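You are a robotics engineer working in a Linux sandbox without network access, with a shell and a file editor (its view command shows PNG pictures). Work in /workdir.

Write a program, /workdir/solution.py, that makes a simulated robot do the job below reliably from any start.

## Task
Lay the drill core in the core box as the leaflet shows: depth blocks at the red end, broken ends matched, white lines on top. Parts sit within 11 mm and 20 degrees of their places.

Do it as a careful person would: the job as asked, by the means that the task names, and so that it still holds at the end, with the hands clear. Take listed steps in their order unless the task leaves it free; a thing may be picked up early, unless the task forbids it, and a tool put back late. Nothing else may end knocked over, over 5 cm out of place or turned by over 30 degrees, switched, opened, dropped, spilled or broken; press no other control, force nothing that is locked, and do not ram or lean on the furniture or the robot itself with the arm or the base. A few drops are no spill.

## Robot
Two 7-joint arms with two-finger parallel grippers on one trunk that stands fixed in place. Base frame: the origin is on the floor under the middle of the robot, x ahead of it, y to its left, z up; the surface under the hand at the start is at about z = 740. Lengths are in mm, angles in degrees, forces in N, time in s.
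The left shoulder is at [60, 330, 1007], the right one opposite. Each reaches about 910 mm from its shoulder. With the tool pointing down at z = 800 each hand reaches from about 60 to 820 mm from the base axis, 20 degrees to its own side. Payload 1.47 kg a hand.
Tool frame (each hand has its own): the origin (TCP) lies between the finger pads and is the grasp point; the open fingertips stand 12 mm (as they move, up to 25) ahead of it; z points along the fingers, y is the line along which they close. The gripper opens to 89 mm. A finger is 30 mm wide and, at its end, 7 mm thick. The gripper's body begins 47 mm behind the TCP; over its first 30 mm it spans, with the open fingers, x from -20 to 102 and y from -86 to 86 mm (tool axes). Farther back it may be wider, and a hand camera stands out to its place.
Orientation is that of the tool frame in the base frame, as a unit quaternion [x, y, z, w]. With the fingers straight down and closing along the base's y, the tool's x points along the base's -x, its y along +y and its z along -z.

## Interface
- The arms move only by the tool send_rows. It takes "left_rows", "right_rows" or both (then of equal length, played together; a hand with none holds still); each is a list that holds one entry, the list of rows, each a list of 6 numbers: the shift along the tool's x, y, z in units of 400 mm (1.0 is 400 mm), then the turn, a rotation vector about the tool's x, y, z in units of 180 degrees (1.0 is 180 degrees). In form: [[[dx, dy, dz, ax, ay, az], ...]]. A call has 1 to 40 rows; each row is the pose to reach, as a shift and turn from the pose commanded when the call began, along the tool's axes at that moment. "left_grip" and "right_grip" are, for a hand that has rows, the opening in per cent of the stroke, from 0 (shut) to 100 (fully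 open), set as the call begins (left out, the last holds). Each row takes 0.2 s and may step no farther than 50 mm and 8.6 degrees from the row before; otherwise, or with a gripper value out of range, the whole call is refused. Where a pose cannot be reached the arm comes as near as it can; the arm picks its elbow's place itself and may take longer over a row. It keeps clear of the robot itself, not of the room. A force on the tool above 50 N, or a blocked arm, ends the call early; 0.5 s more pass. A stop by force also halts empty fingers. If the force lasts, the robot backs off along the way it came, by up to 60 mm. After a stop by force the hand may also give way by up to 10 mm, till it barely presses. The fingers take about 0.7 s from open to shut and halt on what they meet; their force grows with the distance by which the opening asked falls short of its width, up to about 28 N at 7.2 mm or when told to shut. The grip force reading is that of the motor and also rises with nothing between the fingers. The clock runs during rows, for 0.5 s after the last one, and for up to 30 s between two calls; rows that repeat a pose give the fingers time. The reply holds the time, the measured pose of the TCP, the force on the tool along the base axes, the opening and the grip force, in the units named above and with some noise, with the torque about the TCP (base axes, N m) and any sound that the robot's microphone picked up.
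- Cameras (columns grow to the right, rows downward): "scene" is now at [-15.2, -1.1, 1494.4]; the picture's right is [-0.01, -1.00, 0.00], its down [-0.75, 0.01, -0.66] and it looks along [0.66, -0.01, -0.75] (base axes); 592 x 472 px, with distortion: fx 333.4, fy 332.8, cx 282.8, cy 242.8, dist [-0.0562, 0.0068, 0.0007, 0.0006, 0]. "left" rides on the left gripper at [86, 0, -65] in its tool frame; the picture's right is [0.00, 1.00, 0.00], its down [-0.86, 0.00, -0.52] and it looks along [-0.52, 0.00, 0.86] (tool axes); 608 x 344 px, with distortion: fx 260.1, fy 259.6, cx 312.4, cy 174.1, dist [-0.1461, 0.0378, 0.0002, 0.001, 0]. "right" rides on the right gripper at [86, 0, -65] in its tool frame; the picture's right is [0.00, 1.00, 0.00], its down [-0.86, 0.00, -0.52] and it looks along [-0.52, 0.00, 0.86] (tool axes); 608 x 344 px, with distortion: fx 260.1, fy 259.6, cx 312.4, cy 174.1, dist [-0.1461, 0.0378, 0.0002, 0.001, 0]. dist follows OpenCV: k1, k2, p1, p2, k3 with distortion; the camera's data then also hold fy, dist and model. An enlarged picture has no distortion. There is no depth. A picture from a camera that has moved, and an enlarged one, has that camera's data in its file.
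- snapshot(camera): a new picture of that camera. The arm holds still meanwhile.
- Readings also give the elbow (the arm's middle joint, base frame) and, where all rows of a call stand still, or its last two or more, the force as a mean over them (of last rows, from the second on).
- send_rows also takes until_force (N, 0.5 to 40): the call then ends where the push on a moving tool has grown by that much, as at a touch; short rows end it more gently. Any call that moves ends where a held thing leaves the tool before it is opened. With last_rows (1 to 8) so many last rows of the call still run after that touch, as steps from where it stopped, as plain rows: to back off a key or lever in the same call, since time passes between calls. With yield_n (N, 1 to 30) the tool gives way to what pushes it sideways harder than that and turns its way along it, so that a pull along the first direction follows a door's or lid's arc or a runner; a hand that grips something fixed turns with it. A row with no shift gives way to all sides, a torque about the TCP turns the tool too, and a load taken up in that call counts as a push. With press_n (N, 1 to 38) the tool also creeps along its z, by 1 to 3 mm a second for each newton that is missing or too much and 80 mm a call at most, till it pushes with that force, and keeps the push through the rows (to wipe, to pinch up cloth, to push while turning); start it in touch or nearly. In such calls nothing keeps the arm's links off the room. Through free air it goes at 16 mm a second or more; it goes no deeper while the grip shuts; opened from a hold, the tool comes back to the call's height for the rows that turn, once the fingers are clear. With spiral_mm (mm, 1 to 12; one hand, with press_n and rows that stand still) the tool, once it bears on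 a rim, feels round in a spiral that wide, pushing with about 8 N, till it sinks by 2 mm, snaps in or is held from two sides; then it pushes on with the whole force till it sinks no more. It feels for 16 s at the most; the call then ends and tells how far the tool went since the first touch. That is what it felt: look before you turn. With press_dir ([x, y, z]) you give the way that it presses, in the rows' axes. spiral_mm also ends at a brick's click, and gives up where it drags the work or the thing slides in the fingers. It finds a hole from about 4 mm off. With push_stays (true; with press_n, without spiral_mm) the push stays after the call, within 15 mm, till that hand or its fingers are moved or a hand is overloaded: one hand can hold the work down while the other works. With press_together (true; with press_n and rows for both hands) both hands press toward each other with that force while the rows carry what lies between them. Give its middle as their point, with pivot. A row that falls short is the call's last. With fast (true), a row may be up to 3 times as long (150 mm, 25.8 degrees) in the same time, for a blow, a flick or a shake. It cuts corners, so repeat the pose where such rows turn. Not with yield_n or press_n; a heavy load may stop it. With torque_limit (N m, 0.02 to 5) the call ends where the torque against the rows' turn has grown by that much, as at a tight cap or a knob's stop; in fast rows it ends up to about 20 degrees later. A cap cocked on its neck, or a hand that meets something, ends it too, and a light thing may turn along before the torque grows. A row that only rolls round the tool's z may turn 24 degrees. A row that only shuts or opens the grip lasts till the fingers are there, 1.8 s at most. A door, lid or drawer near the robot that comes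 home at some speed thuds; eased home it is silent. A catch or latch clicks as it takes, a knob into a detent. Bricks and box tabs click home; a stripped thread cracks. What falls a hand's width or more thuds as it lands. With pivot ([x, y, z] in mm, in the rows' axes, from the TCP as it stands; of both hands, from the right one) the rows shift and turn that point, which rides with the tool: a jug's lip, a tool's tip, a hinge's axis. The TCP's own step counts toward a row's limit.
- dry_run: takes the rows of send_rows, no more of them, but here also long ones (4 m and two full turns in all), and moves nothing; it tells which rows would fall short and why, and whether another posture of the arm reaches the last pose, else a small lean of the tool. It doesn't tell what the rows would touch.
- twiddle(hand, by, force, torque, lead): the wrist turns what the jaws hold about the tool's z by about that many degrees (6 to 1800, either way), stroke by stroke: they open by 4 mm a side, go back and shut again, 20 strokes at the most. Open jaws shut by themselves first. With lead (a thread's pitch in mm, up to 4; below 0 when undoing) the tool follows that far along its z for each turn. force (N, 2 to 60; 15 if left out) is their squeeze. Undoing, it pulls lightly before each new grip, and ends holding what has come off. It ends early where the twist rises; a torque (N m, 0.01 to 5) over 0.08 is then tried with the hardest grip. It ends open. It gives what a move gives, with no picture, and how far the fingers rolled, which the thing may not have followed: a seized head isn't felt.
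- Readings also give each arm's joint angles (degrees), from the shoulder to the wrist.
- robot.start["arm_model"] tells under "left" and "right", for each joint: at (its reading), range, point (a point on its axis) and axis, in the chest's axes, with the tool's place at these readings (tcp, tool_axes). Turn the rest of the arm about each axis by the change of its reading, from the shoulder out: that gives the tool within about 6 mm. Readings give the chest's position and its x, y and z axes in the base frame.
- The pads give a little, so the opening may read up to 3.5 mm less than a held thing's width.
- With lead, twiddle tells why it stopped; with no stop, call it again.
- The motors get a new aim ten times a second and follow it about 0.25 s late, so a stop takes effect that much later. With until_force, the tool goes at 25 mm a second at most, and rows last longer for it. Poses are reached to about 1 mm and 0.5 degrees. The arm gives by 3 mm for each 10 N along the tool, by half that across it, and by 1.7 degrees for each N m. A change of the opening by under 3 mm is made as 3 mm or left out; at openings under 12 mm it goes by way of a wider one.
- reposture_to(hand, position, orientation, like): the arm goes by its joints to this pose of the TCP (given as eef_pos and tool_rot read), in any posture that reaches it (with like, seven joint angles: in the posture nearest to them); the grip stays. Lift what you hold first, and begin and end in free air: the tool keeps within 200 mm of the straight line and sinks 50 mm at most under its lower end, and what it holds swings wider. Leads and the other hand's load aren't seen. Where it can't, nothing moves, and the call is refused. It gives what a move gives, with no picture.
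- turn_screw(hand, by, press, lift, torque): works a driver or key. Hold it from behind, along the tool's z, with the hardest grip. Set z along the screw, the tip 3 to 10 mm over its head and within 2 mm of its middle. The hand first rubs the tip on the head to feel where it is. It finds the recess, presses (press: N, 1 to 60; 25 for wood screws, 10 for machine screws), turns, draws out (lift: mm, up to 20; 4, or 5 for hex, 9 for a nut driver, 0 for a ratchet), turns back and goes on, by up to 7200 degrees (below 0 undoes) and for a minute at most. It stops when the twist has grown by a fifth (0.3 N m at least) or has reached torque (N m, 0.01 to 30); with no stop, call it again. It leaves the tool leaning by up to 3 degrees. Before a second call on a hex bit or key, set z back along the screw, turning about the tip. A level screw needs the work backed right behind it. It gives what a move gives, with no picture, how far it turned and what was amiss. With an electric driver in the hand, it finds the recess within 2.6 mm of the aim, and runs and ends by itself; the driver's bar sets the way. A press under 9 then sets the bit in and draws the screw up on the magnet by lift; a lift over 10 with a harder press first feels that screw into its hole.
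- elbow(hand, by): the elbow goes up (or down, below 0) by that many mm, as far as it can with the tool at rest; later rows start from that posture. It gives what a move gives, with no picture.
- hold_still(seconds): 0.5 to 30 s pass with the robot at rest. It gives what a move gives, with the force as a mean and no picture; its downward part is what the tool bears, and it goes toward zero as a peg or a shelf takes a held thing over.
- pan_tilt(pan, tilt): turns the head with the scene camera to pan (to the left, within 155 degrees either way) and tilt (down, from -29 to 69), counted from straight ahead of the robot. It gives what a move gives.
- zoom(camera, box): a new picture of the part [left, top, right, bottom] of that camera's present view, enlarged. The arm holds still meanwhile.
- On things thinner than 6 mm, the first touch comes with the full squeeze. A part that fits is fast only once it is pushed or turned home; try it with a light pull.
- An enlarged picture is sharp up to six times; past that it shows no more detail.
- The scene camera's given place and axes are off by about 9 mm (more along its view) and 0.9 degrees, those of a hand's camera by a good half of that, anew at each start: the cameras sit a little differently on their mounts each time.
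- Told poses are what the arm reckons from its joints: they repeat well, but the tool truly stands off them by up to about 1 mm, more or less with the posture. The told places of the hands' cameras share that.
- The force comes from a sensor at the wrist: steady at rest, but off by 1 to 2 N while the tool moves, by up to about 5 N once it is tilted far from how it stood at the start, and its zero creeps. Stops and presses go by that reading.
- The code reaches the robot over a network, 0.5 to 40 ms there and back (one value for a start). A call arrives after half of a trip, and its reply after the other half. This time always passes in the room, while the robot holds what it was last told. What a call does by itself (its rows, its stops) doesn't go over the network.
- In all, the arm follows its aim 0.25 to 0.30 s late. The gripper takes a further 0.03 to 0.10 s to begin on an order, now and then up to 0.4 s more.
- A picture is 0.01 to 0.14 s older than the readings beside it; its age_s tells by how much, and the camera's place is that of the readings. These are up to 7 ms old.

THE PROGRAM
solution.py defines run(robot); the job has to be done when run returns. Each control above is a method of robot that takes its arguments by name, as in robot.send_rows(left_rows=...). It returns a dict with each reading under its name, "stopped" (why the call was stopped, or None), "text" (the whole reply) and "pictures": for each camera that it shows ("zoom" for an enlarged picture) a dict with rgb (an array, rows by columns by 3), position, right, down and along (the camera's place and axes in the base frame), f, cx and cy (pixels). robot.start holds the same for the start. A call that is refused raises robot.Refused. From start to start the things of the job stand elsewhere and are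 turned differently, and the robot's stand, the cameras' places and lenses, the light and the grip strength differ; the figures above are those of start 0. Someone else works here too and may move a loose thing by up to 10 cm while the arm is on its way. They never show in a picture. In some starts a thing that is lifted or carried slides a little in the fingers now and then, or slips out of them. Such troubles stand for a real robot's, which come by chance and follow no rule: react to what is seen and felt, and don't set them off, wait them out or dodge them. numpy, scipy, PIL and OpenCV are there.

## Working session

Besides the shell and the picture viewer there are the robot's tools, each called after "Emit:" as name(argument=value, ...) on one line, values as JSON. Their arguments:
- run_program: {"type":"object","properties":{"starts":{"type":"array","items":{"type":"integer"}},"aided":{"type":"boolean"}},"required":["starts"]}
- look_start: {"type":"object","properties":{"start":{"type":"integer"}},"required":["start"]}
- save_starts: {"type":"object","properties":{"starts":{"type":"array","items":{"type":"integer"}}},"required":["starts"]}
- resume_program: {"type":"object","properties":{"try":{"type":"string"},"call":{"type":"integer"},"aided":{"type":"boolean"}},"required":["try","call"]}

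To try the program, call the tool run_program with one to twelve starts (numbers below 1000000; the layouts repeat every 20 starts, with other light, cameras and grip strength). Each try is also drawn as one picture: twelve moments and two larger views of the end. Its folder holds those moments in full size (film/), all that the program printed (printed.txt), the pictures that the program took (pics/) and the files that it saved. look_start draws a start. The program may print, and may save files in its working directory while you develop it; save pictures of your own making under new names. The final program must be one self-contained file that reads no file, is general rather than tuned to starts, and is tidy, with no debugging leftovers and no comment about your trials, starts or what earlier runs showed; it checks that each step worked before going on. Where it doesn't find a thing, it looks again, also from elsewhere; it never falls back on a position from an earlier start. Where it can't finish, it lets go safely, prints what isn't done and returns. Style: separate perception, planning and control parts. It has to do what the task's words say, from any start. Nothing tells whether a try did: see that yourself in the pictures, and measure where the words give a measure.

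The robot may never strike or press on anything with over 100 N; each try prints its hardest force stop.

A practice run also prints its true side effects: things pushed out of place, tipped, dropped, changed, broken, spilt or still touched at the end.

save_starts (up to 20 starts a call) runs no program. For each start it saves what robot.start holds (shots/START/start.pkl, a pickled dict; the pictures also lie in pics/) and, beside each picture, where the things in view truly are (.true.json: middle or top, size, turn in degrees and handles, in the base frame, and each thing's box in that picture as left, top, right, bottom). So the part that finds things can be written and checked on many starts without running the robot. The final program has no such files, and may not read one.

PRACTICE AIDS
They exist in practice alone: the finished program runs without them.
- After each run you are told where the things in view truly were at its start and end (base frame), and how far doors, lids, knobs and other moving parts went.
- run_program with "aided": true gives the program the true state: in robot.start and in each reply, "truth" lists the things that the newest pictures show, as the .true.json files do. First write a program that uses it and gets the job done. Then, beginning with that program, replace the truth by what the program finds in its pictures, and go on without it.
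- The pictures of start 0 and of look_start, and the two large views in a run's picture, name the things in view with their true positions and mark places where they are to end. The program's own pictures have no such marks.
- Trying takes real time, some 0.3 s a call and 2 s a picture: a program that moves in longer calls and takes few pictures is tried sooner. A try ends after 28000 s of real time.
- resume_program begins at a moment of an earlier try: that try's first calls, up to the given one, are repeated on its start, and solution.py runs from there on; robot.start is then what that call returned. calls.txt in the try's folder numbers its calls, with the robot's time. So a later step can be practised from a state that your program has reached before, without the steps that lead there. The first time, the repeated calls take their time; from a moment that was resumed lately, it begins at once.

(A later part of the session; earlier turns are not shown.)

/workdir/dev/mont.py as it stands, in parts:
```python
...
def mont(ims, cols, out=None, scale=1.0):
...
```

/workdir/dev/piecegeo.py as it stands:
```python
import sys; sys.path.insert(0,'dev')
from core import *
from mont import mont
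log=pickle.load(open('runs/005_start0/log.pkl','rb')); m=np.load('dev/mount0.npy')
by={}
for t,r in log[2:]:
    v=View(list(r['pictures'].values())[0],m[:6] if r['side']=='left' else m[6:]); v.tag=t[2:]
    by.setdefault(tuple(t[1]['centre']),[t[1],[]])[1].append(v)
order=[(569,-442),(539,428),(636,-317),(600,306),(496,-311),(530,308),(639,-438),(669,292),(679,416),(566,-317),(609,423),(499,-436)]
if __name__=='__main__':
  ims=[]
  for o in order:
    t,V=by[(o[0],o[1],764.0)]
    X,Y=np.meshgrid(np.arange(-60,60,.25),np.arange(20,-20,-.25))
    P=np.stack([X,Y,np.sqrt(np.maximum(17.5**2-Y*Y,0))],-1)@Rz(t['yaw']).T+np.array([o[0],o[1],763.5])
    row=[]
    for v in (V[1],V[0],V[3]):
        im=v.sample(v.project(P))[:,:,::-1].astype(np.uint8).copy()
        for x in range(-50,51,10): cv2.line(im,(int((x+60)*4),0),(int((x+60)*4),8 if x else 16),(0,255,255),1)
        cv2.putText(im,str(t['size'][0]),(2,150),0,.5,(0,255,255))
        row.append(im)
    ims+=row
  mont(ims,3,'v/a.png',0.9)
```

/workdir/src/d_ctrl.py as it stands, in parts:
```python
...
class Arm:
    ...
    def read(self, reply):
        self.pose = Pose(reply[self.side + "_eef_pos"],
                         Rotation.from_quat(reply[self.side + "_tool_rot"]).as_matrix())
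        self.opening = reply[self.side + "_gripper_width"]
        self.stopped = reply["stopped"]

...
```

```bash
cd /workdir && cat dev/boxgeo.py dev/piecefit.py dev/mont.py
```

```text
import sys; sys.path.insert(0,'dev')
from core import *
from mont import mont
log=pickle.load(open('runs/004_start0/log.pkl','rb'))
V=[]
for t,r in log:
    if t=='box':
        v=View(list(r['pictures'].values())[0]); v.side=r['side']; v.tcp=r['tcp']; v.Rt=r['R']; V.append(v)
names=['Lo','Li','H','hd','y1','y2','y3','y4','Ww','z0']
g0=np.array([183,165,50,26,19,43,81,105,105,740.])
WOOD=np.array([1,0.3,-.9]); RED=np.array([1,-1.,0]); BR=np.array([.6,.4,0])
def edges(g):
    Lo,Li,H,hd,y1,y2,y3,y4,Ww,z0=g; E=[]
    def add(a,b,n,w,k): 
        a,b=np.array(a,float),np.array(b,float)
        for f in np.linspace(0,1,k): E.append((a+(b-a)*f,unit(b-a),n,w))
    for sg in(1,-1):
        for y,n in((y1,1),(y2,-1),(y3,1),(y4,-1)): add([-155,sg*y,hd],[155,sg*y,hd],[0,sg*n,0],WOOD,25)
        w=RED if sg<0 else WOOD
        add([sg*Lo,-98,H],[sg*Lo,98,H],[-sg,0,0],w,25); add([sg*Li,-98,H],[sg*Li,98,H],[sg,0,0],w,25)
        for s2 in(1,-1): add([sg*170,s2*Ww,H],[sg*178,s2*Ww,H],[0,-s2,0],w,3)
    return [np.array(x,float) for x in zip(*E)]
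def fingers(v,P,w=88.8):
    c=(v.c-v.tcp)@v.Rt; Q=(P-v.tcp)@v.Rt
    return hits_box(c,Q,[-20,w/2-4,-60],[20,w/2+22,18])|hits_box(c,Q,[-20,-w/2-22,-60],[20,-w/2+4,18])
x=np.r_[618,-37,-103,np.zeros(12),g0]
def setup(x):
    for v in V: v.set_mount(x[3:9] if v.side=='left' else x[9:15])
    P,T,N,W=edges(x[15:]); R=Rz(x[2]); o=np.array([x[0],x[1],x[-1]])
    return P,P@R.T+o,T@R.T,N@R.T,W,R,o
for reach in (12,8,5,3,2):
    Pl,P,T,N,W,R,o=setup(x); M=[]
    for v in V:
        q,n,b,ok=find_edges(v,P,T,N,W,reach)
        c=(v.c-o)@R
        ok&=~fingers(v,P)&~hits_box(c,Pl,[166,-107,0],[185,107,49])&~hits_box(c,Pl,[-185,-107,0],[-166,107,49])
        M.append((q,n,ok))
    def res(y):
        P=setup(y)[1]
        r=[np.sum((v.project(P)-q)*n,1)[ok] for v,(q,n,ok) in zip(V,M)]
        return np.concatenate(r+[(y[15:]-g0)*(1 if reach>6 else 0.02)])
    x=least_squares(res,x,loss='cauchy',f_scale=reach/4).x
    r=res(x); print(reach,len(r),np.median(abs(r)),x[:15],dict(zip(names,x[15:].round(2).tolist())))
ims=[]
Pl,P,T,N,W,R,o=setup(x)
for v,(q,n,ok) in zip(V,M):
    im=cv2.resize(v.rgb[:,:,::-1].astype(np.uint8),None,fx=2,fy=2,interpolation=cv2.INTER_CUBIC)
    uv=v.project(P); e=np.sum((uv-q)*n,1)
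    print(v.side,ok.sum(),np.median(abs(e[ok])).round(2))
    for p,k,ee in zip(uv,ok,e):
        if v.inside(p): cv2.circle(im,tuple(int(round(a)) for a in p*2+.5),1,(0,255,0) if k and abs(ee)<.7 else (255,0,0) if k else (0,0,0),-1)
    ims.append(im)
mont([ims[3],ims[9]],1,'v/a.png')
np.save('dev/mount0.npy',x[3:15])
for v in V:
    m0=x[3:9] if v.side=='left' else x[9:15]; m=m0.copy()
    for reach in (5,3):
        v.set_mount(m)
        q,n,b,ok=find_edges(v,P,T,N,W,reach); c=(v.c-o)@R
        ok&=~fingers(v,P)&~hits_box(c,Pl,[166,-107,0],[185,107,49])&~hits_box(c,Pl,[-185,-107,0],[-166,107,49])
        def res(m):
            v.set_mount(m); return np.r_[np.sum((v.project(P)-q)*n,1)[ok],(m-m0)*[.1,.1,.1,1,1,1]]
        m=least_squares(res,m,loss='soft_l1',f_scale=.3).x
    print(v.side,v.R0@(m-m0)[:3],v.R0@(m-m0)[3:],np.median(abs(res(m))).round(2),ok.sum())
import sys; sys.path.insert(0,'dev')
from piecegeo import *
G0=[(-35.5,0,1,29.5,.42),(-41.5,.42,-5.5,46,-.2),(-39,-.2,-7.5,32,.65),(-31,.65,9.5,42.5,0),(-46,0,-11,36.5,-.5),(-26.5,-.5,0,31.5,.2),(-46,.2,6,44,-.35),(-29,-.35,7,35.5,0),(-37,0,-7,32,.25),(-42,.25,3,36,-.62),(-29.5,-.62,6.5,31.5,.5),(-39.5,.5,-2,48.5,0)]
PH=np.radians(np.arange(-120,121,8.))
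def surf(x,ph,r): return np.stack([x,r*np.sin(ph),r*np.cos(ph)],-1)
def model(g,cam):
    xa,sa,xc,xb,sb,za,zb,w1,w2,w3,w4,r,lw,roll=g
    out=[]
    def ring(fx,kind):
        P=surf(fx(PH),PH,r); T=unit(surf(fx(PH+.01),PH+.01,r)-P); n=surf(0*PH,PH,1)
        vis=np.sum(unit(cam-P)*n,1)>.25
        if kind=='b': vis&=abs(PH)>.2
        out.append((P,T,np.tile([1.,0,0],(len(P),1)),np.zeros((len(P),3)),vis))
    ring(lambda p:xa+sa*r*np.sin(p)+za*r*np.cos(p),'a'); ring(lambda p:xb+sb*r*np.sin(p)+zb*r*np.cos(p),'a')
    ring(lambda p:xc+w1*np.sin(p)+w2*np.sin(2*p)+w3*(np.cos(p)-1)+w4*(np.cos(2*p)-1),'b')
    X=np.linspace(xa+13,xb-13,15); one=np.ones(15); ex=np.tile([1.,0,0],(15,1))
    pc=np.arctan2(cam[1],cam[2]); h=np.arccos(r/np.hypot(cam[1],cam[2]))
    for sg in(1,-1):
        P=surf(X,one*(pc+sg*h),r); out.append((P,ex,-surf(0*X,one*(pc+sg*h),1),np.zeros((15,3)),one>0))
        P=surf(X,one*(sg*lw/2/r+roll),r); out.append((P,ex,np.tile([0,-sg,0.],(15,1)),np.ones((15,3))*.58,one>0))
    return [np.concatenate(a) for a in zip(*out)]
for sidev,ids in (('right',[0,2,4,6,9,11]),('left',[1,3,5,7,8,10])):
    m0=m[:6] if sidev=='left' else m[6:]
    x=[m0,[18,2.6,763.5]]; items=[]
    for i in ids:
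        t,V=by[(order[i][0],order[i][1],764.0)]; items.append((t,V))
        x.append([order[i][0],order[i][1],t['yaw'],*G0[i],0,0,0,0,0,0,0])
    x=np.concatenate(x); x0=x.copy()
    def each(x):
        for k,(t,V) in enumerate(items):
            y=x[9+15*k:24+15*k]; R=Rz(y[2]); o=np.array([y[0],y[1],x[8]]); g=np.r_[y[3:14],x[6],x[7],y[14]]
            for v in V:
                v.set_mount(x[:6]); P,T,N,W,vis=model(g,(v.c-o)@R)
                yield v,P@R.T+o,T@R.T,N@R.T,W,vis
    for reach in (10,6,4):
        M=[]
        for v,P,T,N,W,vis in each(x):
            q,n,b,ok=find_edges2(v,P,T,N,W,reach); M.append((q,n,ok&vis))
        def res(y,cat=True):
            r=[np.sum((v.project(P)-q)*n,1)[ok] for (v,P,*_),(q,n,ok) in zip(each(y),M)]
            Y=y[9:].reshape(-1,15)
            cen=(Y[:,3]-abs(Y[:,4])*17.5+Y[:,6]+abs(Y[:,7])*17.5)
            return np.concatenate(r+[cen*3,(y-x0)*.02,np.full(50,(y[6]-18)*30),Y[:,8]*100,Y[:,9]*100,Y[:,12]*.5,Y[:,13]*.5]) if cat else r
        x=least_squares(res,x,loss='soft_l1',f_scale=1,max_nfev=12,x_scale='jac').x
        print(reach,np.median(abs(res(x))),x[:9],m0)
    print(np.array([np.median(abs(r)) for r in res(x,False)]).reshape(6,-1))
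    for i,y,(t,V) in zip(ids,x[9:].reshape(-1,15),items): print(i,y,t['centre'],t['yaw'],t['size'][0],round(y[6]+abs(y[7])*17.5-y[3]+abs(y[4])*17.5,1))
    for k,(i,(t,V)) in enumerate(zip(ids,items)):
        y=x[9+15*k:24+15*k]; R=Rz(y[2]); o=np.array([y[0],y[1],x[8]])
        ph=np.radians(np.arange(-130,131,5.)); X=np.arange(-8,8,.1)+y[5]; pts=[]
        for v in V:
            v.set_mount(x[:6]); cam=(v.c-o)@R
            P=surf(X[None]+0*ph[:,None],ph[:,None]+0*X,18); uv=v.project(P@R.T+o)
            g=np.linalg.norm(gaussian_filter1d(v.sample(uv),3,axis=1,order=1),axis=2)
            n=surf(0*ph,ph,1); ok=(np.sum(unit(cam-P[:,80])*n,1)>.4)&(abs(ph)>.15)&v.inside(uv).all(1)
            pts+=list(zip(ph[ok],X[g.argmax(1)][ok]))
        p,xx=np.array(pts).T
        out=[]
        for ks in ((1,),(2,),(3,),(1,2),(1,3),(2,3),(1,2,3)):
            A=np.stack([p*0+1]+[f(kk*p) for kk in ks for f in (np.sin,np.cos)],1); c=least_squares(lambda c:A@c-xx,np.r_[y[5],np.zeros(len(ks)*2)],loss='soft_l1',f_scale=.2).x
            out.append((ks,round(float(np.median(abs(A@c-xx))),2),c.round(1).tolist()))
        print('   wave',i,np.degrees([p.min(),p.max()]),[o[1] for o in out],out[3][2],out[4][2])
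import sys, cv2, numpy as np
def mont(ims, cols, out=None, scale=1.0):
    ims=[cv2.imread(i) if isinstance(i,str) else i for i in ims]
    ims=[cv2.resize(i,None,fx=scale,fy=scale,interpolation=cv2.INTER_AREA if scale<1 else cv2.INTER_CUBIC) if scale!=1 else i for i in ims]
    ims=[cv2.cvtColor(i,cv2.COLOR_GRAY2BGR) if i.ndim==2 else i for i in ims]
    h=max(i.shape[0] for i in ims); w=max(i.shape[1] for i in ims)
    rows=(len(ims)+cols-1)//cols
    M=np.zeros((rows*h,cols*w,3),np.uint8)
    for k,i in enumerate(ims):
        M[k//cols*h:k//cols*h+i.shape[0],k%cols*w:k%cols*w+i.shape[1]]=i
    if out: cv2.imwrite(out,M)
    return M
if __name__=='__main__':
    mont(sys.argv[4:],int(sys.argv[2]),sys.argv[1],float(sys.argv[3]))
```

```bash
cd /workdir && ls runs runs/008_start6 runs/008_start6/pics | head -150 && cat runs/008_start6/out.txt
```

```text
runs:
002_start0
003_start0
004_start0
005_start0
006_start0
007_start1
007_start3
007_start5
007_start7
008_start10
008_start12
008_start13
008_start15
008_start16
008_start17
008_start18
008_start19
008_start2
008_start6

runs/008_start6:
calls.txt
film
film.png
log.pkl
out.txt
pics
printed.txt
solution.py

runs/008_start6/pics:
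000_left.json
000_left.png
000_right.json
000_right.png
000_scene.json
000_scene.png
006_scene.json
006_scene.png
008_left.json
008_left.png
011_left.json
011_left.png
013_left.json
013_left.png
017_left.json
017_left.png
019_left.json
019_left.png
023_right.json
023_right.png
026_right.json
026_right.png
028_right.json
028_right.png
032_right.json
032_right.png
034_right.json
034_right.png
038_left.json
038_left.png
044_left.json
044_left.png
047_left.json
047_left.png
053_left.json
053_left.png
059_right.json
059_right.png
065_right.json
065_right.png
067_right.json
067_right.png
074_right.json
074_right.png
078_left.json
078_left.png
084_left.json
084_left.png
086_left.json
086_left.png
094_left.json
094_left.png
097_left.json
097_left.png
103_left.json
103_left.png
106_left.json
106_left.png
109_scene.json
109_scene.png
112_right.json
112_right.png
118_right.json
118_right.png
120_right.json
120_right.png
127_right.json
127_right.png
129_right.json
129_right.png
135_right.json
135_right.png
138_right.json
138_right.png
143_right.json
143_right.png
147_right.json
147_right.png
152_right.json
152_right.png
156_right.json
156_right.png
163_right.json
163_right.png
166_right.json
166_right.png
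172_right.json
172_right.png
174_right.json
174_right.png
180_right.json
180_right.png
184_left.json
184_left.png
189_left.json
189_left.png
191_left.json
191_left.png
197_left.json
197_left.png
199_left.json
199_left.png
205_left.json
205_left.png
207_left.json
207_left.png
213_left.json
213_left.png
218_right.json
218_right.png
223_right.json
223_right.png
225_right.json
225_right.png
232_right.json
232_right.png
236_left.json
236_left.png
yellow block left final angles [-84.   0.  -0.] cost 6 call 29
   carried 35.9 None in hand [ 0.2  0.4 -1.9] [ 0.2 -0.   0. ] 0
   down False [0.3 0.7 1.4] [0.1, -0.1, 0.4] 35.9 35.9 44.1 laid [-0.7  0.3  0. ] [0. 0. 0.] 0
brown-tan piece right RELAY angles [-110.    0.   -0.] cost 0 call 44
   carried 35.3 None in hand [-0.4  0.2 -2.3] [-0.  -0.2 -0.1] 0
   down False [-0.4 -0.7  0.5] [0.0, -0.2, -1.6] 35.3 36.8 42.8 laid [ 1.  -0.3  0.6] [0. 0. 0.] 0
brown-tan piece left final angles [-86.   0.  -0.] cost 0 call 61
   down False [0.5 0.  2.6] [0.7, 0.0, -0.1] 35.3 36.8 42.8 laid [ 0.3 -0.1  0.6] [0. 0. 0.] 0
tan-red piece left final angles [100.   0.  -0.] cost 10 call 76
   [85] stopped in row 12 (left hand): the held thing left the tool; the commanded pose is now the measured one
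   MOVED cream-brown piece [542. 310. 764.] {'name': 'core piece', 'centre': [543.0, 316.0, 764.0], 'size': [85.0, 35.0, 35.0], 'yaw': -80.0, 'tilt': 4, 'foot_top_z': [745.0, 783.0]}
   carried 0.0 stopped in row 12 (left hand): the held thing left the tool; the commanded pose is now the measured one in hand [-26.   34.  -44.2] [0.  0.1 9.6] 50
   LOST [562.1 254.1 855.5] {'name': 'core piece', 'centre': [526.0, 278.0, 791.0], 'size': [100.0, 35.0, 35.0], 'yaw': 27.0, 'tilt': 50, 'foot_top_z': [740.0, 842.0]}
red-cream piece right final angles [70. 10. -0.] cost 18 call 90
   [98] right hand out of reach, approached as far as the arm can: row 13 (row 13: the arm is stretched; short by 17.0 mm and 1.0 degrees)
   [100] right hand out of reach, approached as far as the arm can: row 1 (row 1: the arm is stretched; short by 11.0 mm and 0.0 degrees)
   [101] right hand out of reach, approached as far as the arm can: row 7 (row 7: the arm is stretched; short by 6.0 mm and 0.0 degrees)
   [104] right hand out of reach, approached as far as the arm can: row 3 (row 3: the arm is stretched; short by 9.0 mm and 0.0 degrees)
   down False [ -4.3 -13.4  39.6] [-0.1, -0.3, -1.9] 35.3 36.8 42.8 laid [11.5 -1.7  0.6] [0. 0. 1.] 45
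NO PLAN cream-brown piece
blue block right final angles [81. 30. -0.] cost 30 call 105
   lifted 35.9 35.9 None in hand [ -2.    0.4 -19.9] [ 0.1  0.  -0.1] 6
   carried 35.9 None in hand [ -1.6  -0.2 -20.3] [ 0.  -0.3 -0. ] 7
   down False [-0.2 -0.8  1. ] [-0.6, -0.3, 0.1] 35.9 35.9 43.7 laid [-0.   0.6  0. ] [ 0.  0. -3.] 0
brown-grey piece right final angles [-110.   10.   -0.] cost 21 call 119
   carried 35.3 None in hand [-1.6 -0.3  1. ] [ 0.1 -0.3  0.1] 0
   down False [ 0.3 -0.4  2.2] [-0.3, -0.8, -1.6] 35.3 36.8 42.8 laid [-2.   0.6  0.6] [0. 0. 0.] 0
NO PLAN grey-tan piece
tan-green piece right final angles [-110.    0.   -0.] cost 0 call 136
   MOVED brown-grey piece [636. 118. 770.] {'name': 'core piece', 'centre': [634.0, 112.0, 770.0], 'size': [92.0, 35.0, 35.0], 'yaw': -87.0, 'tilt': 5, 'foot_top_z': [751.0, 789.0]}
   down False [ 0.5 -4.9 31.4] [0.3, -1.4, -1.4] 35.3 36.8 42.8 laid [12.6 -1.1  0.6] [ 0.  0. -1.] 0
NO PLAN green-red piece
white block left final angles [-69.  30.  -0.] cost 41 call 153
   down False [0.8 0.1 0.2] [0.0, 0.2, 0.3] 35.9 35.9 44.1 laid [-0.4  1.   0. ] [0. 0. 0.] 0
red-grey piece left final angles [-80.   0.  -0.] cost 0 call 167
   MOVED tan-red piece [528. 279. 791.] {'name': 'core piece', 'centre': [551.0, 229.0, 761.0], 'size': [100.0, 35.0, 35.0], 'yaw': -17.0, 'tilt': 96, 'foot_top_z': [738.0, 783.0]}
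   MOVED cream-brown piece [544. 310. 764.] {'name': 'core piece', 'centre': [541.0, 316.0, 764.0], 'size': [85.0, 35.0, 35.0], 'yaw': -80.0, 'tilt': 0, 'foot_top_z': [746.0, 781.0]}
   MOVED brown-grey piece [634. 117. 770.] {'name': 'core piece', 'centre': [634.0, 112.0, 770.0], 'size': [92.0, 35.0, 35.0], 'yaw': -87.0, 'tilt': 3, 'foot_top_z': [751.0, 788.0]}
   down False [-0.   0.5  2.9] [0.5, 0.3, -1.5] 35.3 36.8 42.8 laid [-1.   0.6  0.6] [0. 0. 0.] 0
grey-cream piece right final angles [-110.    0.   -0.] cost 0 call 183
   down False [-0.1 -0.1  2.4] [0.3, -0.3, -2.0] 35.3 36.8 42.8 laid [-0.2 -0.6  0.6] [0. 0. 0.] 0
cream-green piece left final angles [100.   0.  -0.] cost 1 call 200
   down False [0.  0.3 2.5] [0.5, 0.5, -0.1] 35.3 36.8 42.8 laid [ 0.  -0.2  0.6] [0. 0. 0.] 0
green-black piece right final angles [70.  0. -0.] cost 0 call 217
   down False [-0.3 -0.3  2.3] [0.1, -0.6, -1.9] 35.3 36.8 42.8 laid [-0.4 -0.3  0.6] [0. 0. 0.] 0
END [(1, 0), (1, 0), (232, 96), (80, 45), (447, 0), (2, 0), (2, 3), (304, 0), (50, 0), (436, 0), (1, 0), (2, 0), (3, 0), (4, 0), (4, 0)]
```

View /workdir/start0/pics/000_scene.png

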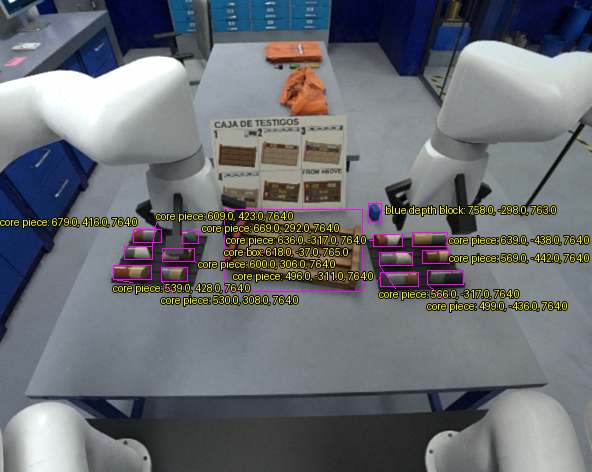

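```bash
cd /workdir && python - <<'E'
import sys,glob; sys.path.insert(0,'dev')
from mont import mont
import cv2
fs=[sorted(glob.glob(d+'/pics/*_scene.png'))[1] for d in sorted(glob.glob('runs/00[678]_start*'))]
ims=[cv2.imread(f)[90:340,60:540] for f in fs]
mont(ims,3,'v/a.png',1.3)
print(fs)
E
```

```text
['runs/006_start0/pics/006_scene.png', 'runs/007_start1/pics/006_scene.png', 'runs/007_start3/pics/006_scene.png', 'runs/007_start5/pics/006_scene.png', 'runs/007_start7/pics/006_scene.png', 'runs/008_start10/pics/007_scene.png', 'runs/008_start12/pics/006_scene.png', 'runs/008_start13/pics/006_scene.png', 'runs/008_start15/pics/006_scene.png', 'runs/008_start16/pics/006_scene.png', 'runs/008_start17/pics/006_scene.png', 'runs/008_start18/pics/006_scene.png', 'runs/008_start19/pics/006_scene.png', 'runs/008_start2/pics/006_scene.png', 'runs/008_start6/pics/006_scene.png']
```

View /workdir/v/a.png

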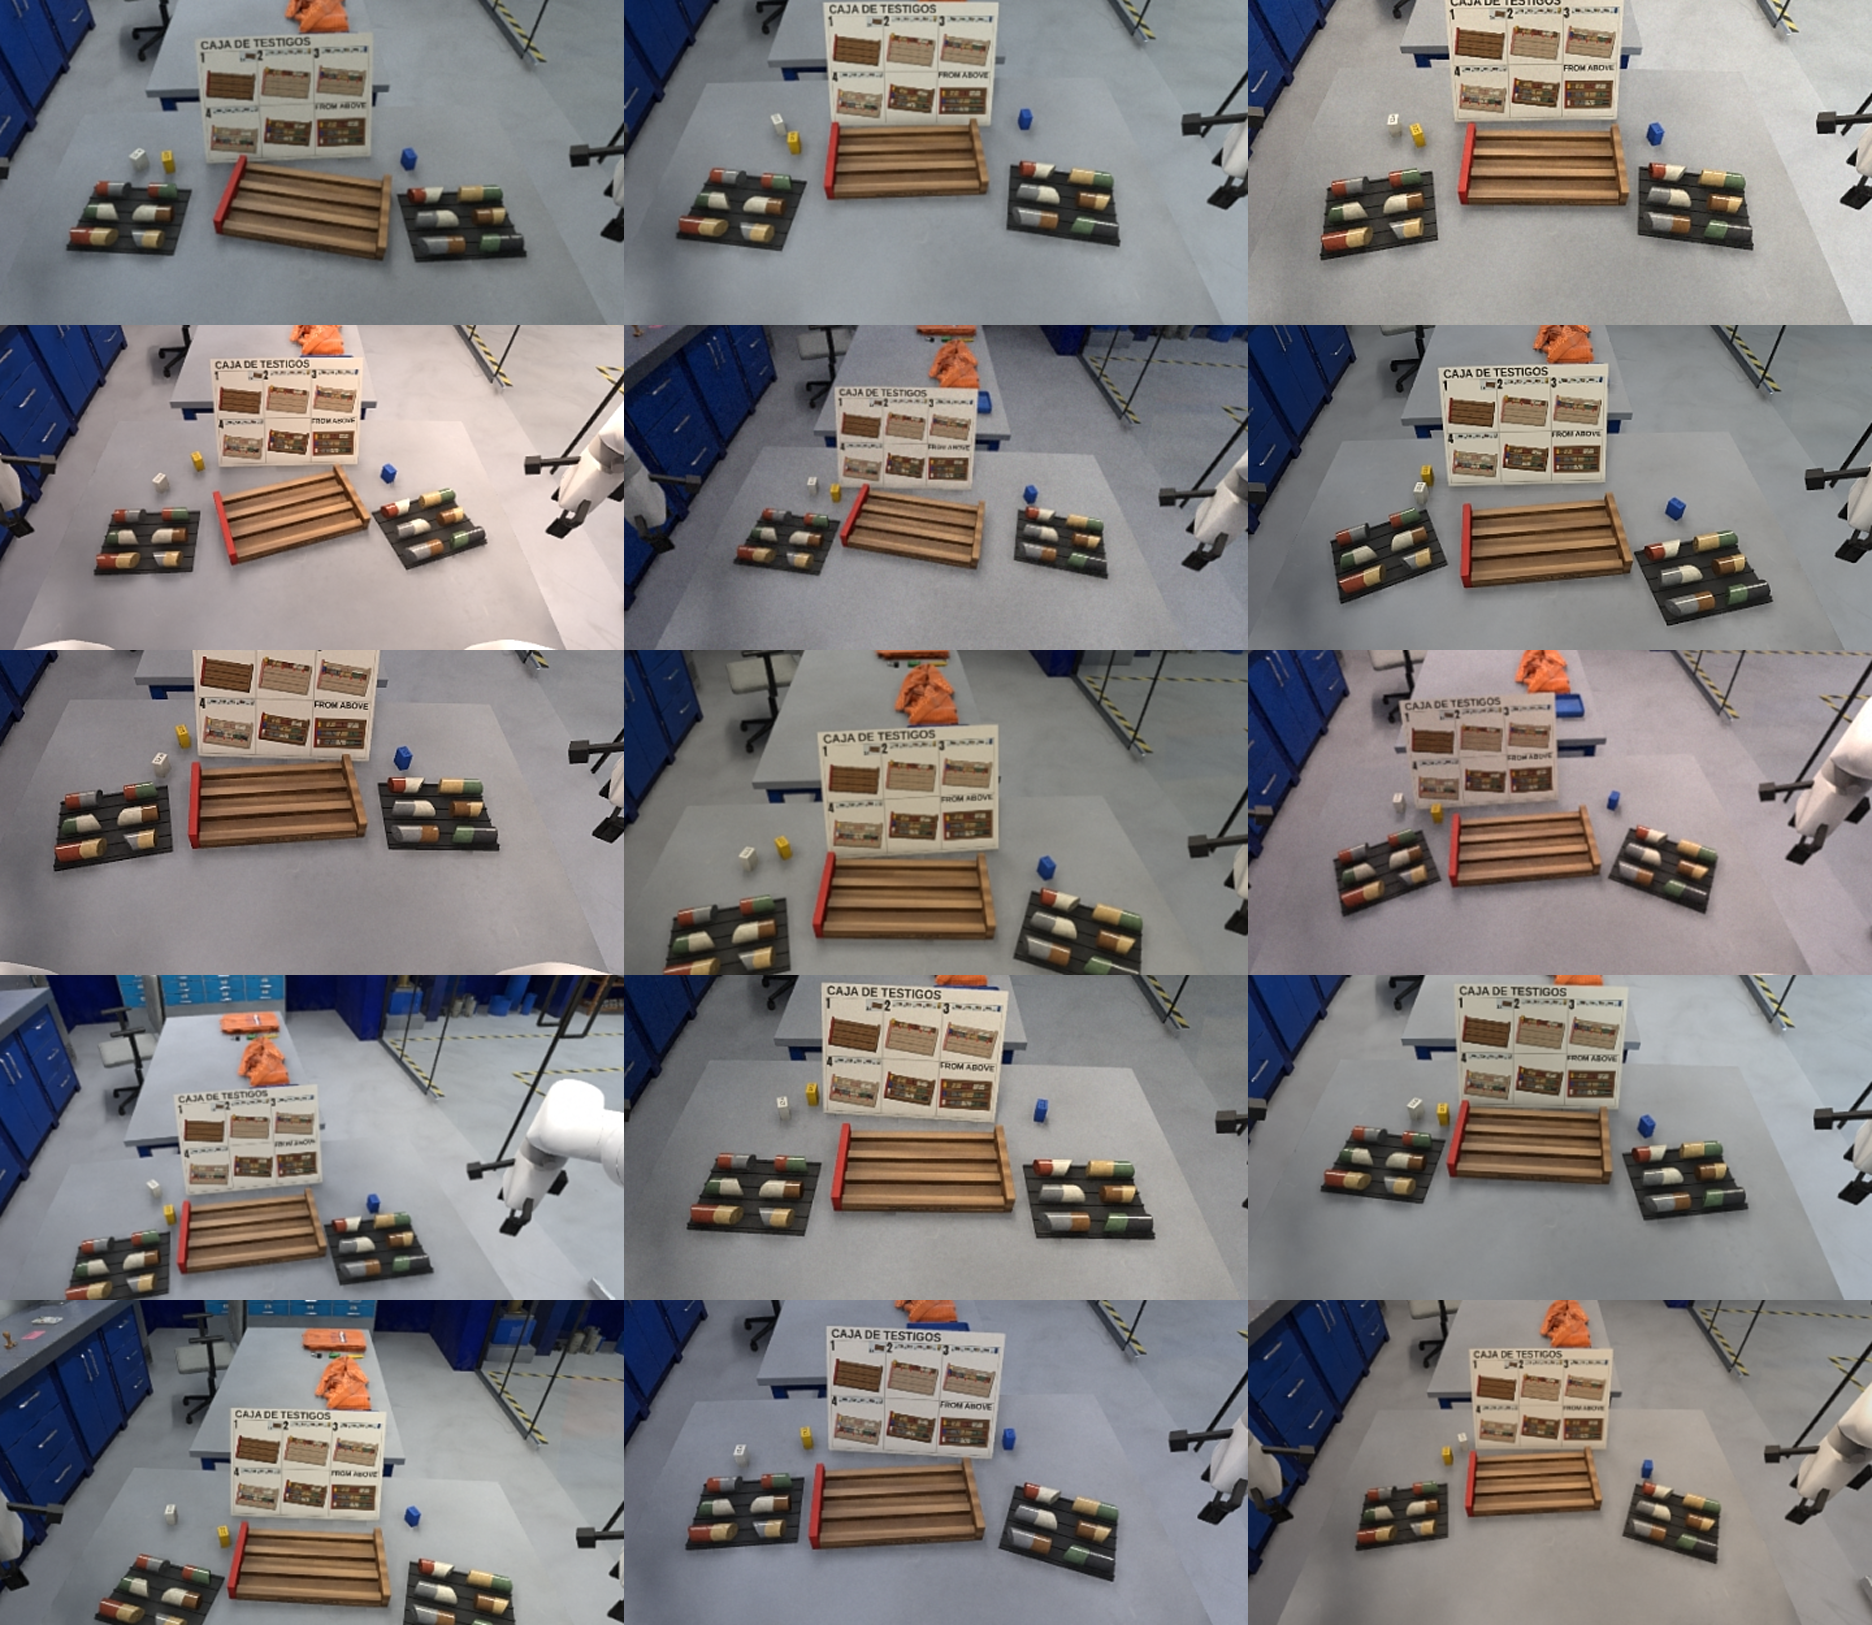

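```bash
cd /workdir && python - <<'E'
import sys,glob; sys.path.insert(0,'dev')
from mont import mont
import cv2
d='runs/008_start13/pics/'
fs=[f for f in sorted(glob.glob(d+'*.png')) if 'left' in f or 'right' in f][2:]
ims=[]
for f in fs[:5]+fs[9:10]+fs[10:22]:
    im=cv2.imread(f); cv2.putText(im,f.split('/')[-1],(5,20),0,.6,(0,255,255),2); ims.append(im)
mont(ims,3,'v/a.png',1.0)
E
```

```text
(no output)
```

View /workdir/v/a.png

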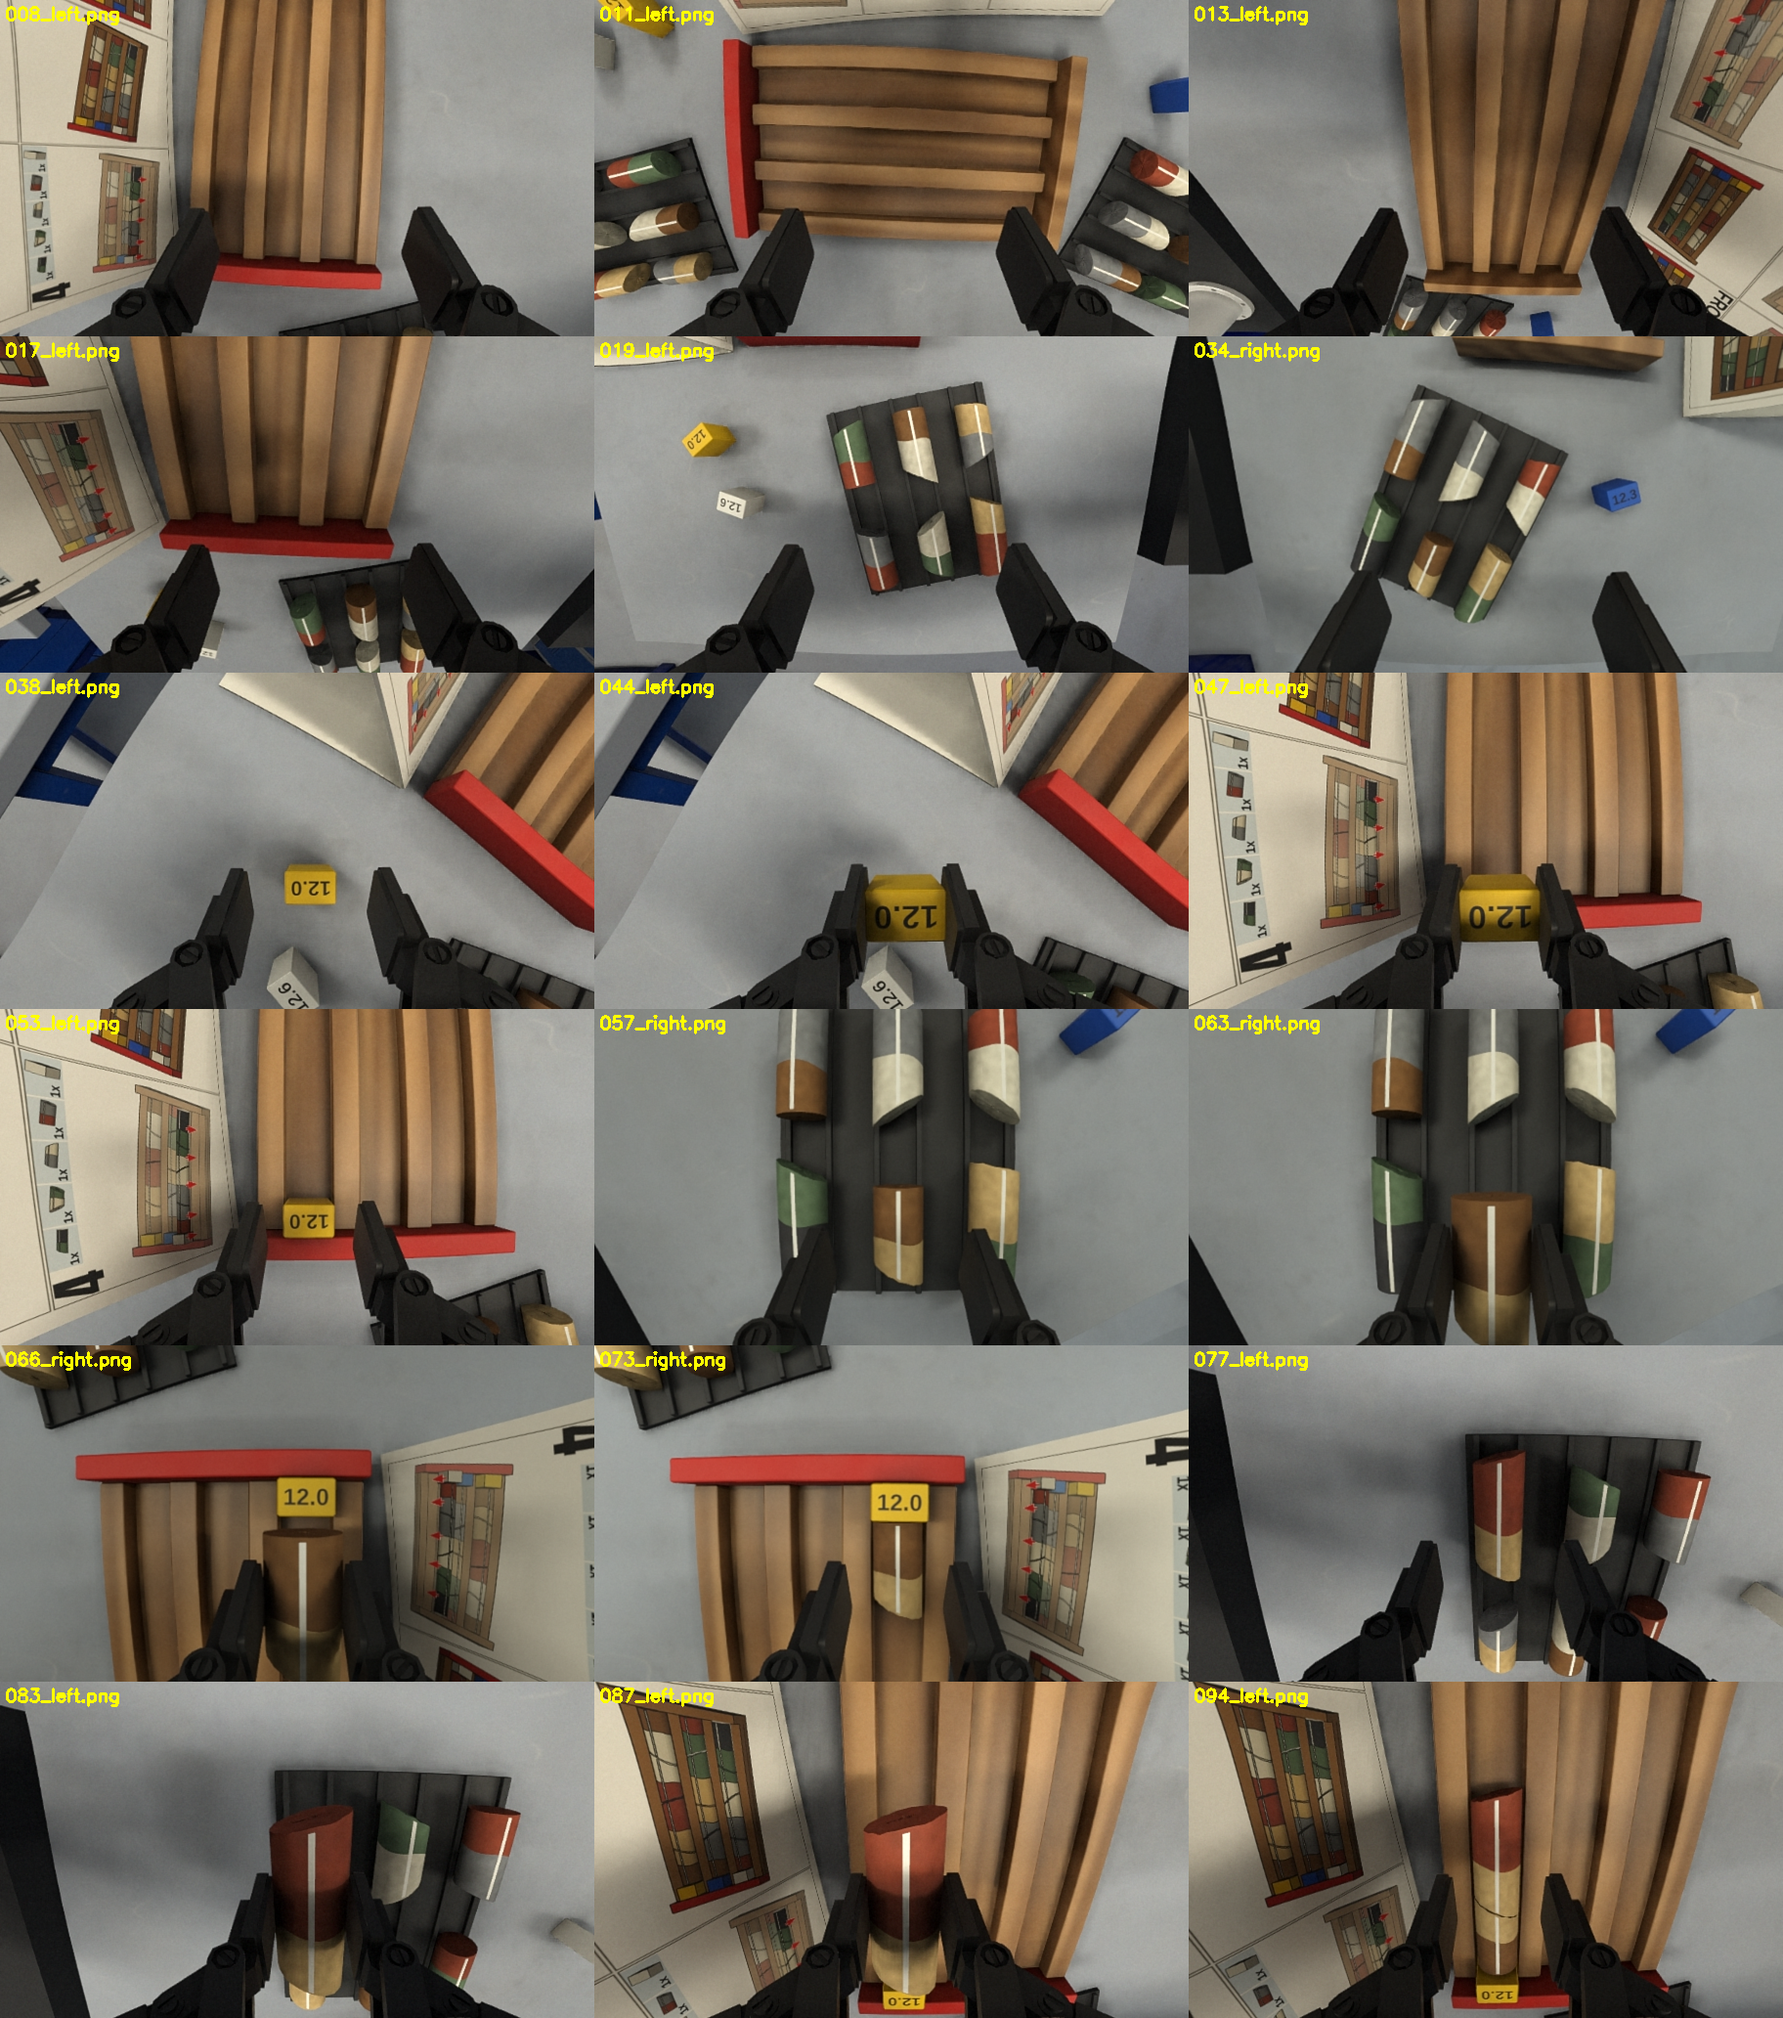

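```bash
cd /workdir && cat > dev/data.py <<'E'
import pickle, glob, os, sys, json, time
import numpy as np, cv2
sys.path.insert(0,'/workdir/dev')
from mont import mont
np.set_printoptions(precision=2,suppress=True,linewidth=190)
def load_src(*names):
    g={}
    exec(compile(''.join(open('/workdir/src/'+n).read() for n in names),'src','exec'),g)
    return g
def log(d):
    f=open(d+'/log.pkl','rb'); out=[]
    while True:
        try: out.append(pickle.load(f))
        except Exception: return out
def shots(d):
    """one dict per picture: n, cam, data (no rgb), file, readings, truth"""
    last=None; out=[]
    for n,(name,kw,r) in enumerate(log(d)):
        if 'left_eef_pos' in r: last=r
        if name in('snapshot','zoom') and 'pictures' in r:
            k=list(r['pictures'])[0]
            out.append(dict(n=n,cam=kw['camera'],key=k,data=r['pictures'][k],file='%s/pics/%03d_%s.png'%(d,n,k),read=last,truth=r.get('truth',[])))
    return out
def rgb(s): return cv2.imread(s['file'])[:,:,::-1]
E
python - <<'E'
import sys; sys.path.insert(0,'dev')
from data import *
S=shots('runs/008_start13')
print(len(S)); print(S[1]['data']); print(S[-1]['data'], S[-1]['file'], os.path.exists(S[-1]['file'])); print(S[1]['read'].keys()); print(S[1]['truth'][:3])
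for k in range(20):
    t=json.load(open(glob.glob('shots/%d/pics/*scene.true.json'%k)[0]))
    t=t if isinstance(t,list) else t['things'] if 'things' in t else list(t.values())[0]
    print(k,sorted({(x['name'][:9],x['centre'][2]) for x in t}), end=' ')
    s=pickle.load(open('shots/%d/start.pkl'%k,'rb')); print(np.round(s['pictures']['scene']['f']), np.round(s['pictures']['left']['f']),np.round(s['pictures']['right']['f']), s.get('head pan, tilt'), s['chest position'])
E
```

```text
77
{'position': array([ 613.1,   47.1, 1035.8]), 'right': array([-1.,  0.,  0.]), 'down': array([0., 1., 0.]), 'along': array([-0.,  0., -1.]), 'f': 260.1, 'cx': 312.4, 'cy': 174.1, 'fy': 259.6, 'dist': array([-0.15,  0.04,  0.  ,  0.  ,  0.  ]), 'model': 'radial', 'age_s': 0.042}
{'position': array([ -10.2,   -2.7, 1502.6]), 'right': array([-0.03, -1.  ,  0.  ]), 'down': array([-0.69,  0.02, -0.73]), 'along': array([ 0.73, -0.02, -0.69]), 'f': 941.3, 'cx': 275.8, 'cy': 260.3, 'age_s': 0.041} runs/008_start13/pics/289_zoom.png False
dict_keys(['stopped', 'text', 'time_s', 'left_eef_pos', 'left_tool_rot', 'left_wrist_force', 'left_moment', 'left_gripper_width', 'left_finger_force', 'left_joint angles', 'left_elbow', 'right_eef_pos', 'right_tool_rot', 'right_wrist_force', 'right_moment', 'right_gripper_width', 'right_finger_force', 'right_joint angles', 'right_elbow', "left joints allow a turn about the tool's z of", 'chest position', 'chest axes', 'head pan, tilt', 'truth', 'pictures'])
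[{'name': 'core box', 'centre': [634.0, -10.0, 765.0], 'size': [366.0, 210.0, 50.0], 'yaw': -93.0, 'tilt': 0, 'foot_top_z': [740.0, 790.0]}, {'name': 'yellow depth block', 'centre': [794.0, 282.0, 763.0], 'size': [24.0, 36.0, 46.0], 'yaw': -56.0, 'tilt': 0, 'foot_top_z': [740.0, 786.0]}, {'name': 'core piece', 'centre': [483.0, -426.0, 764.0], 'size': [72.0, 35.0, 35.0], 'yaw': -115.0, 'tilt': 0, 'foot_top_z': [746.0, 781.0]}]
0 [('blue dept', 763.0), ('core box', 765.0), ('core piec', 764.0), ('white dep', 763.0), ('yellow de', 763.0)] 333.0 260.0 260.0 [-0.7, 48.6] [-0.0, -0.1, 1006.9]
1 [('blue dept', 763.0), ('core box', 765.0), ('core piec', 764.0), ('white dep', 763.0), ('yellow de', 763.0)] 312.0 260.0 260.0 [-1.6, 52.9] [-0.0, -0.0, 1007.2]
2 [('blue dept', 763.0), ('core box', 765.0), ('core piec', 764.0), ('white dep', 763.0), ('yellow de', 763.0)] 321.0 260.0 260.0 [-2.3, 50.6] [-0.1, 0.1, 1006.8]
3 [('blue dept', 763.0), ('core box', 765.0), ('core piec', 764.0), ('white dep', 763.0), ('yellow de', 763.0)] 320.0 260.0 260.0 [0.7, 54.4] [0.0, 0.0, 1006.9]
4 [('blue dept', 763.0), ('core box', 765.0), ('core piec', 764.0), ('white dep', 763.0), ('yellow de', 763.0)] 304.0 260.0 260.0 [0.9, 50.0] [-0.0, 0.1, 1006.9]
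5 [('blue dept', 763.0), ('core box', 765.0), ('core piec', 764.0), ('white dep', 763.0), ('yellow de', 763.0)] 279.0 260.0 260.0 [-0.8, 52.3] [-0.0, -0.1, 1006.9]
6 [('blue dept', 763.0), ('core box', 765.0), ('core piec', 764.0), ('white dep', 763.0), ('yellow de', 763.0)] 259.0 260.0 260.0 [0.7, 51.6] [0.2, 0.0, 1006.9]
7 [('blue dept', 763.0), ('core box', 765.0), ('core piec', 764.0), ('white dep', 763.0), ('yellow de', 763.0)] 268.0 260.0 260.0 [2.3, 49.0] [-0.0, 0.2, 1006.9]
8 [('blue dept', 763.0), ('core box', 765.0), ('core piec', 764.0), ('white dep', 763.0), ('yellow de', 763.0)] 296.0 260.0 260.0 [1.2, 52.7] [-0.2, 0.0, 1007.1]
9 [('blue dept', 763.0), ('core box', 765.0), ('core piec', 764.0), ('white dep', 763.0), ('yellow de', 763.0)] 324.0 260.0 260.0 [1.0, 39.9] [-0.0, 0.0, 1006.9]
10 [('blue dept', 763.0), ('core box', 765.0), ('core piec', 764.0), ('white dep', 763.0), ('yellow de', 763.0)] 311.0 260.0 260.0 [-0.7, 48.5] [0.0, 0.0, 1006.9]
11 [('blue dept', 763.0), ('core box', 765.0), ('core piec', 764.0), ('white dep', 763.0), ('yellow de', 763.0)] 302.0 260.0 260.0 [0.3, 49.9] [-0.0, 0.1, 1007.0]
12 [('blue dept', 763.0), ('core box', 765.0), ('core piec', 764.0), ('white dep', 763.0), ('yellow de', 763.0)] 330.0 260.0 260.0 [0.3, 54.9] [-0.0, -0.0, 1007.1]
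13 [('blue dept', 763.0), ('core box', 765.0), ('core piec', 764.0), ('white dep', 763.0), ('yellow de', 763.0)] 340.0 260.0 260.0 [-1.7, 43.4] [-0.1, 0.1, 1007.1]
14 [('blue dept', 763.0), ('core box', 765.0), ('core piec', 764.0), ('white dep', 763.0), ('yellow de', 763.0)] 279.0 260.0 260.0 [-2.8, 38.0] [0.2, -0.1, 1007.1]
15 [('blue dept', 763.0), ('core box', 765.0), ('core piec', 764.0), ('white dep', 763.0), ('yellow de', 763.0)] 286.0 260.0 260.0 [-3.4, 50.4] [0.0, 0.0, 1007.0]
16 [('blue dept', 763.0), ('core box', 765.0), ('core piec', 764.0), ('white dep', 763.0), ('yellow de', 763.0)] 276.0 260.0 260.0 [-7.8, 41.7] [-0.1, -0.1, 1007.1]
17 [('blue dept', 763.0), ('core box', 765.0), ('core piec', 764.0), ('white dep', 763.0), ('yellow de', 763.0)] 339.0 260.0 260.0 [0.6, 50.6] [0.1, 0.1, 1007.0]
18 [('blue dept', 763.0), ('core box', 765.0), ('core piec', 764.0), ('white dep', 763.0), ('yellow de', 763.0)] 321.0 260.0 260.0 [0.4, 50.9] [0.1, -0.1, 1007.1]
19 [('blue dept', 763.0), ('core box', 765.0), ('core piec', 764.0), ('white dep', 763.0), ('yellow de', 763.0)] 299.0 260.0 260.0 [3.1, 41.0] [0.1, -0.1, 1007.1]
```

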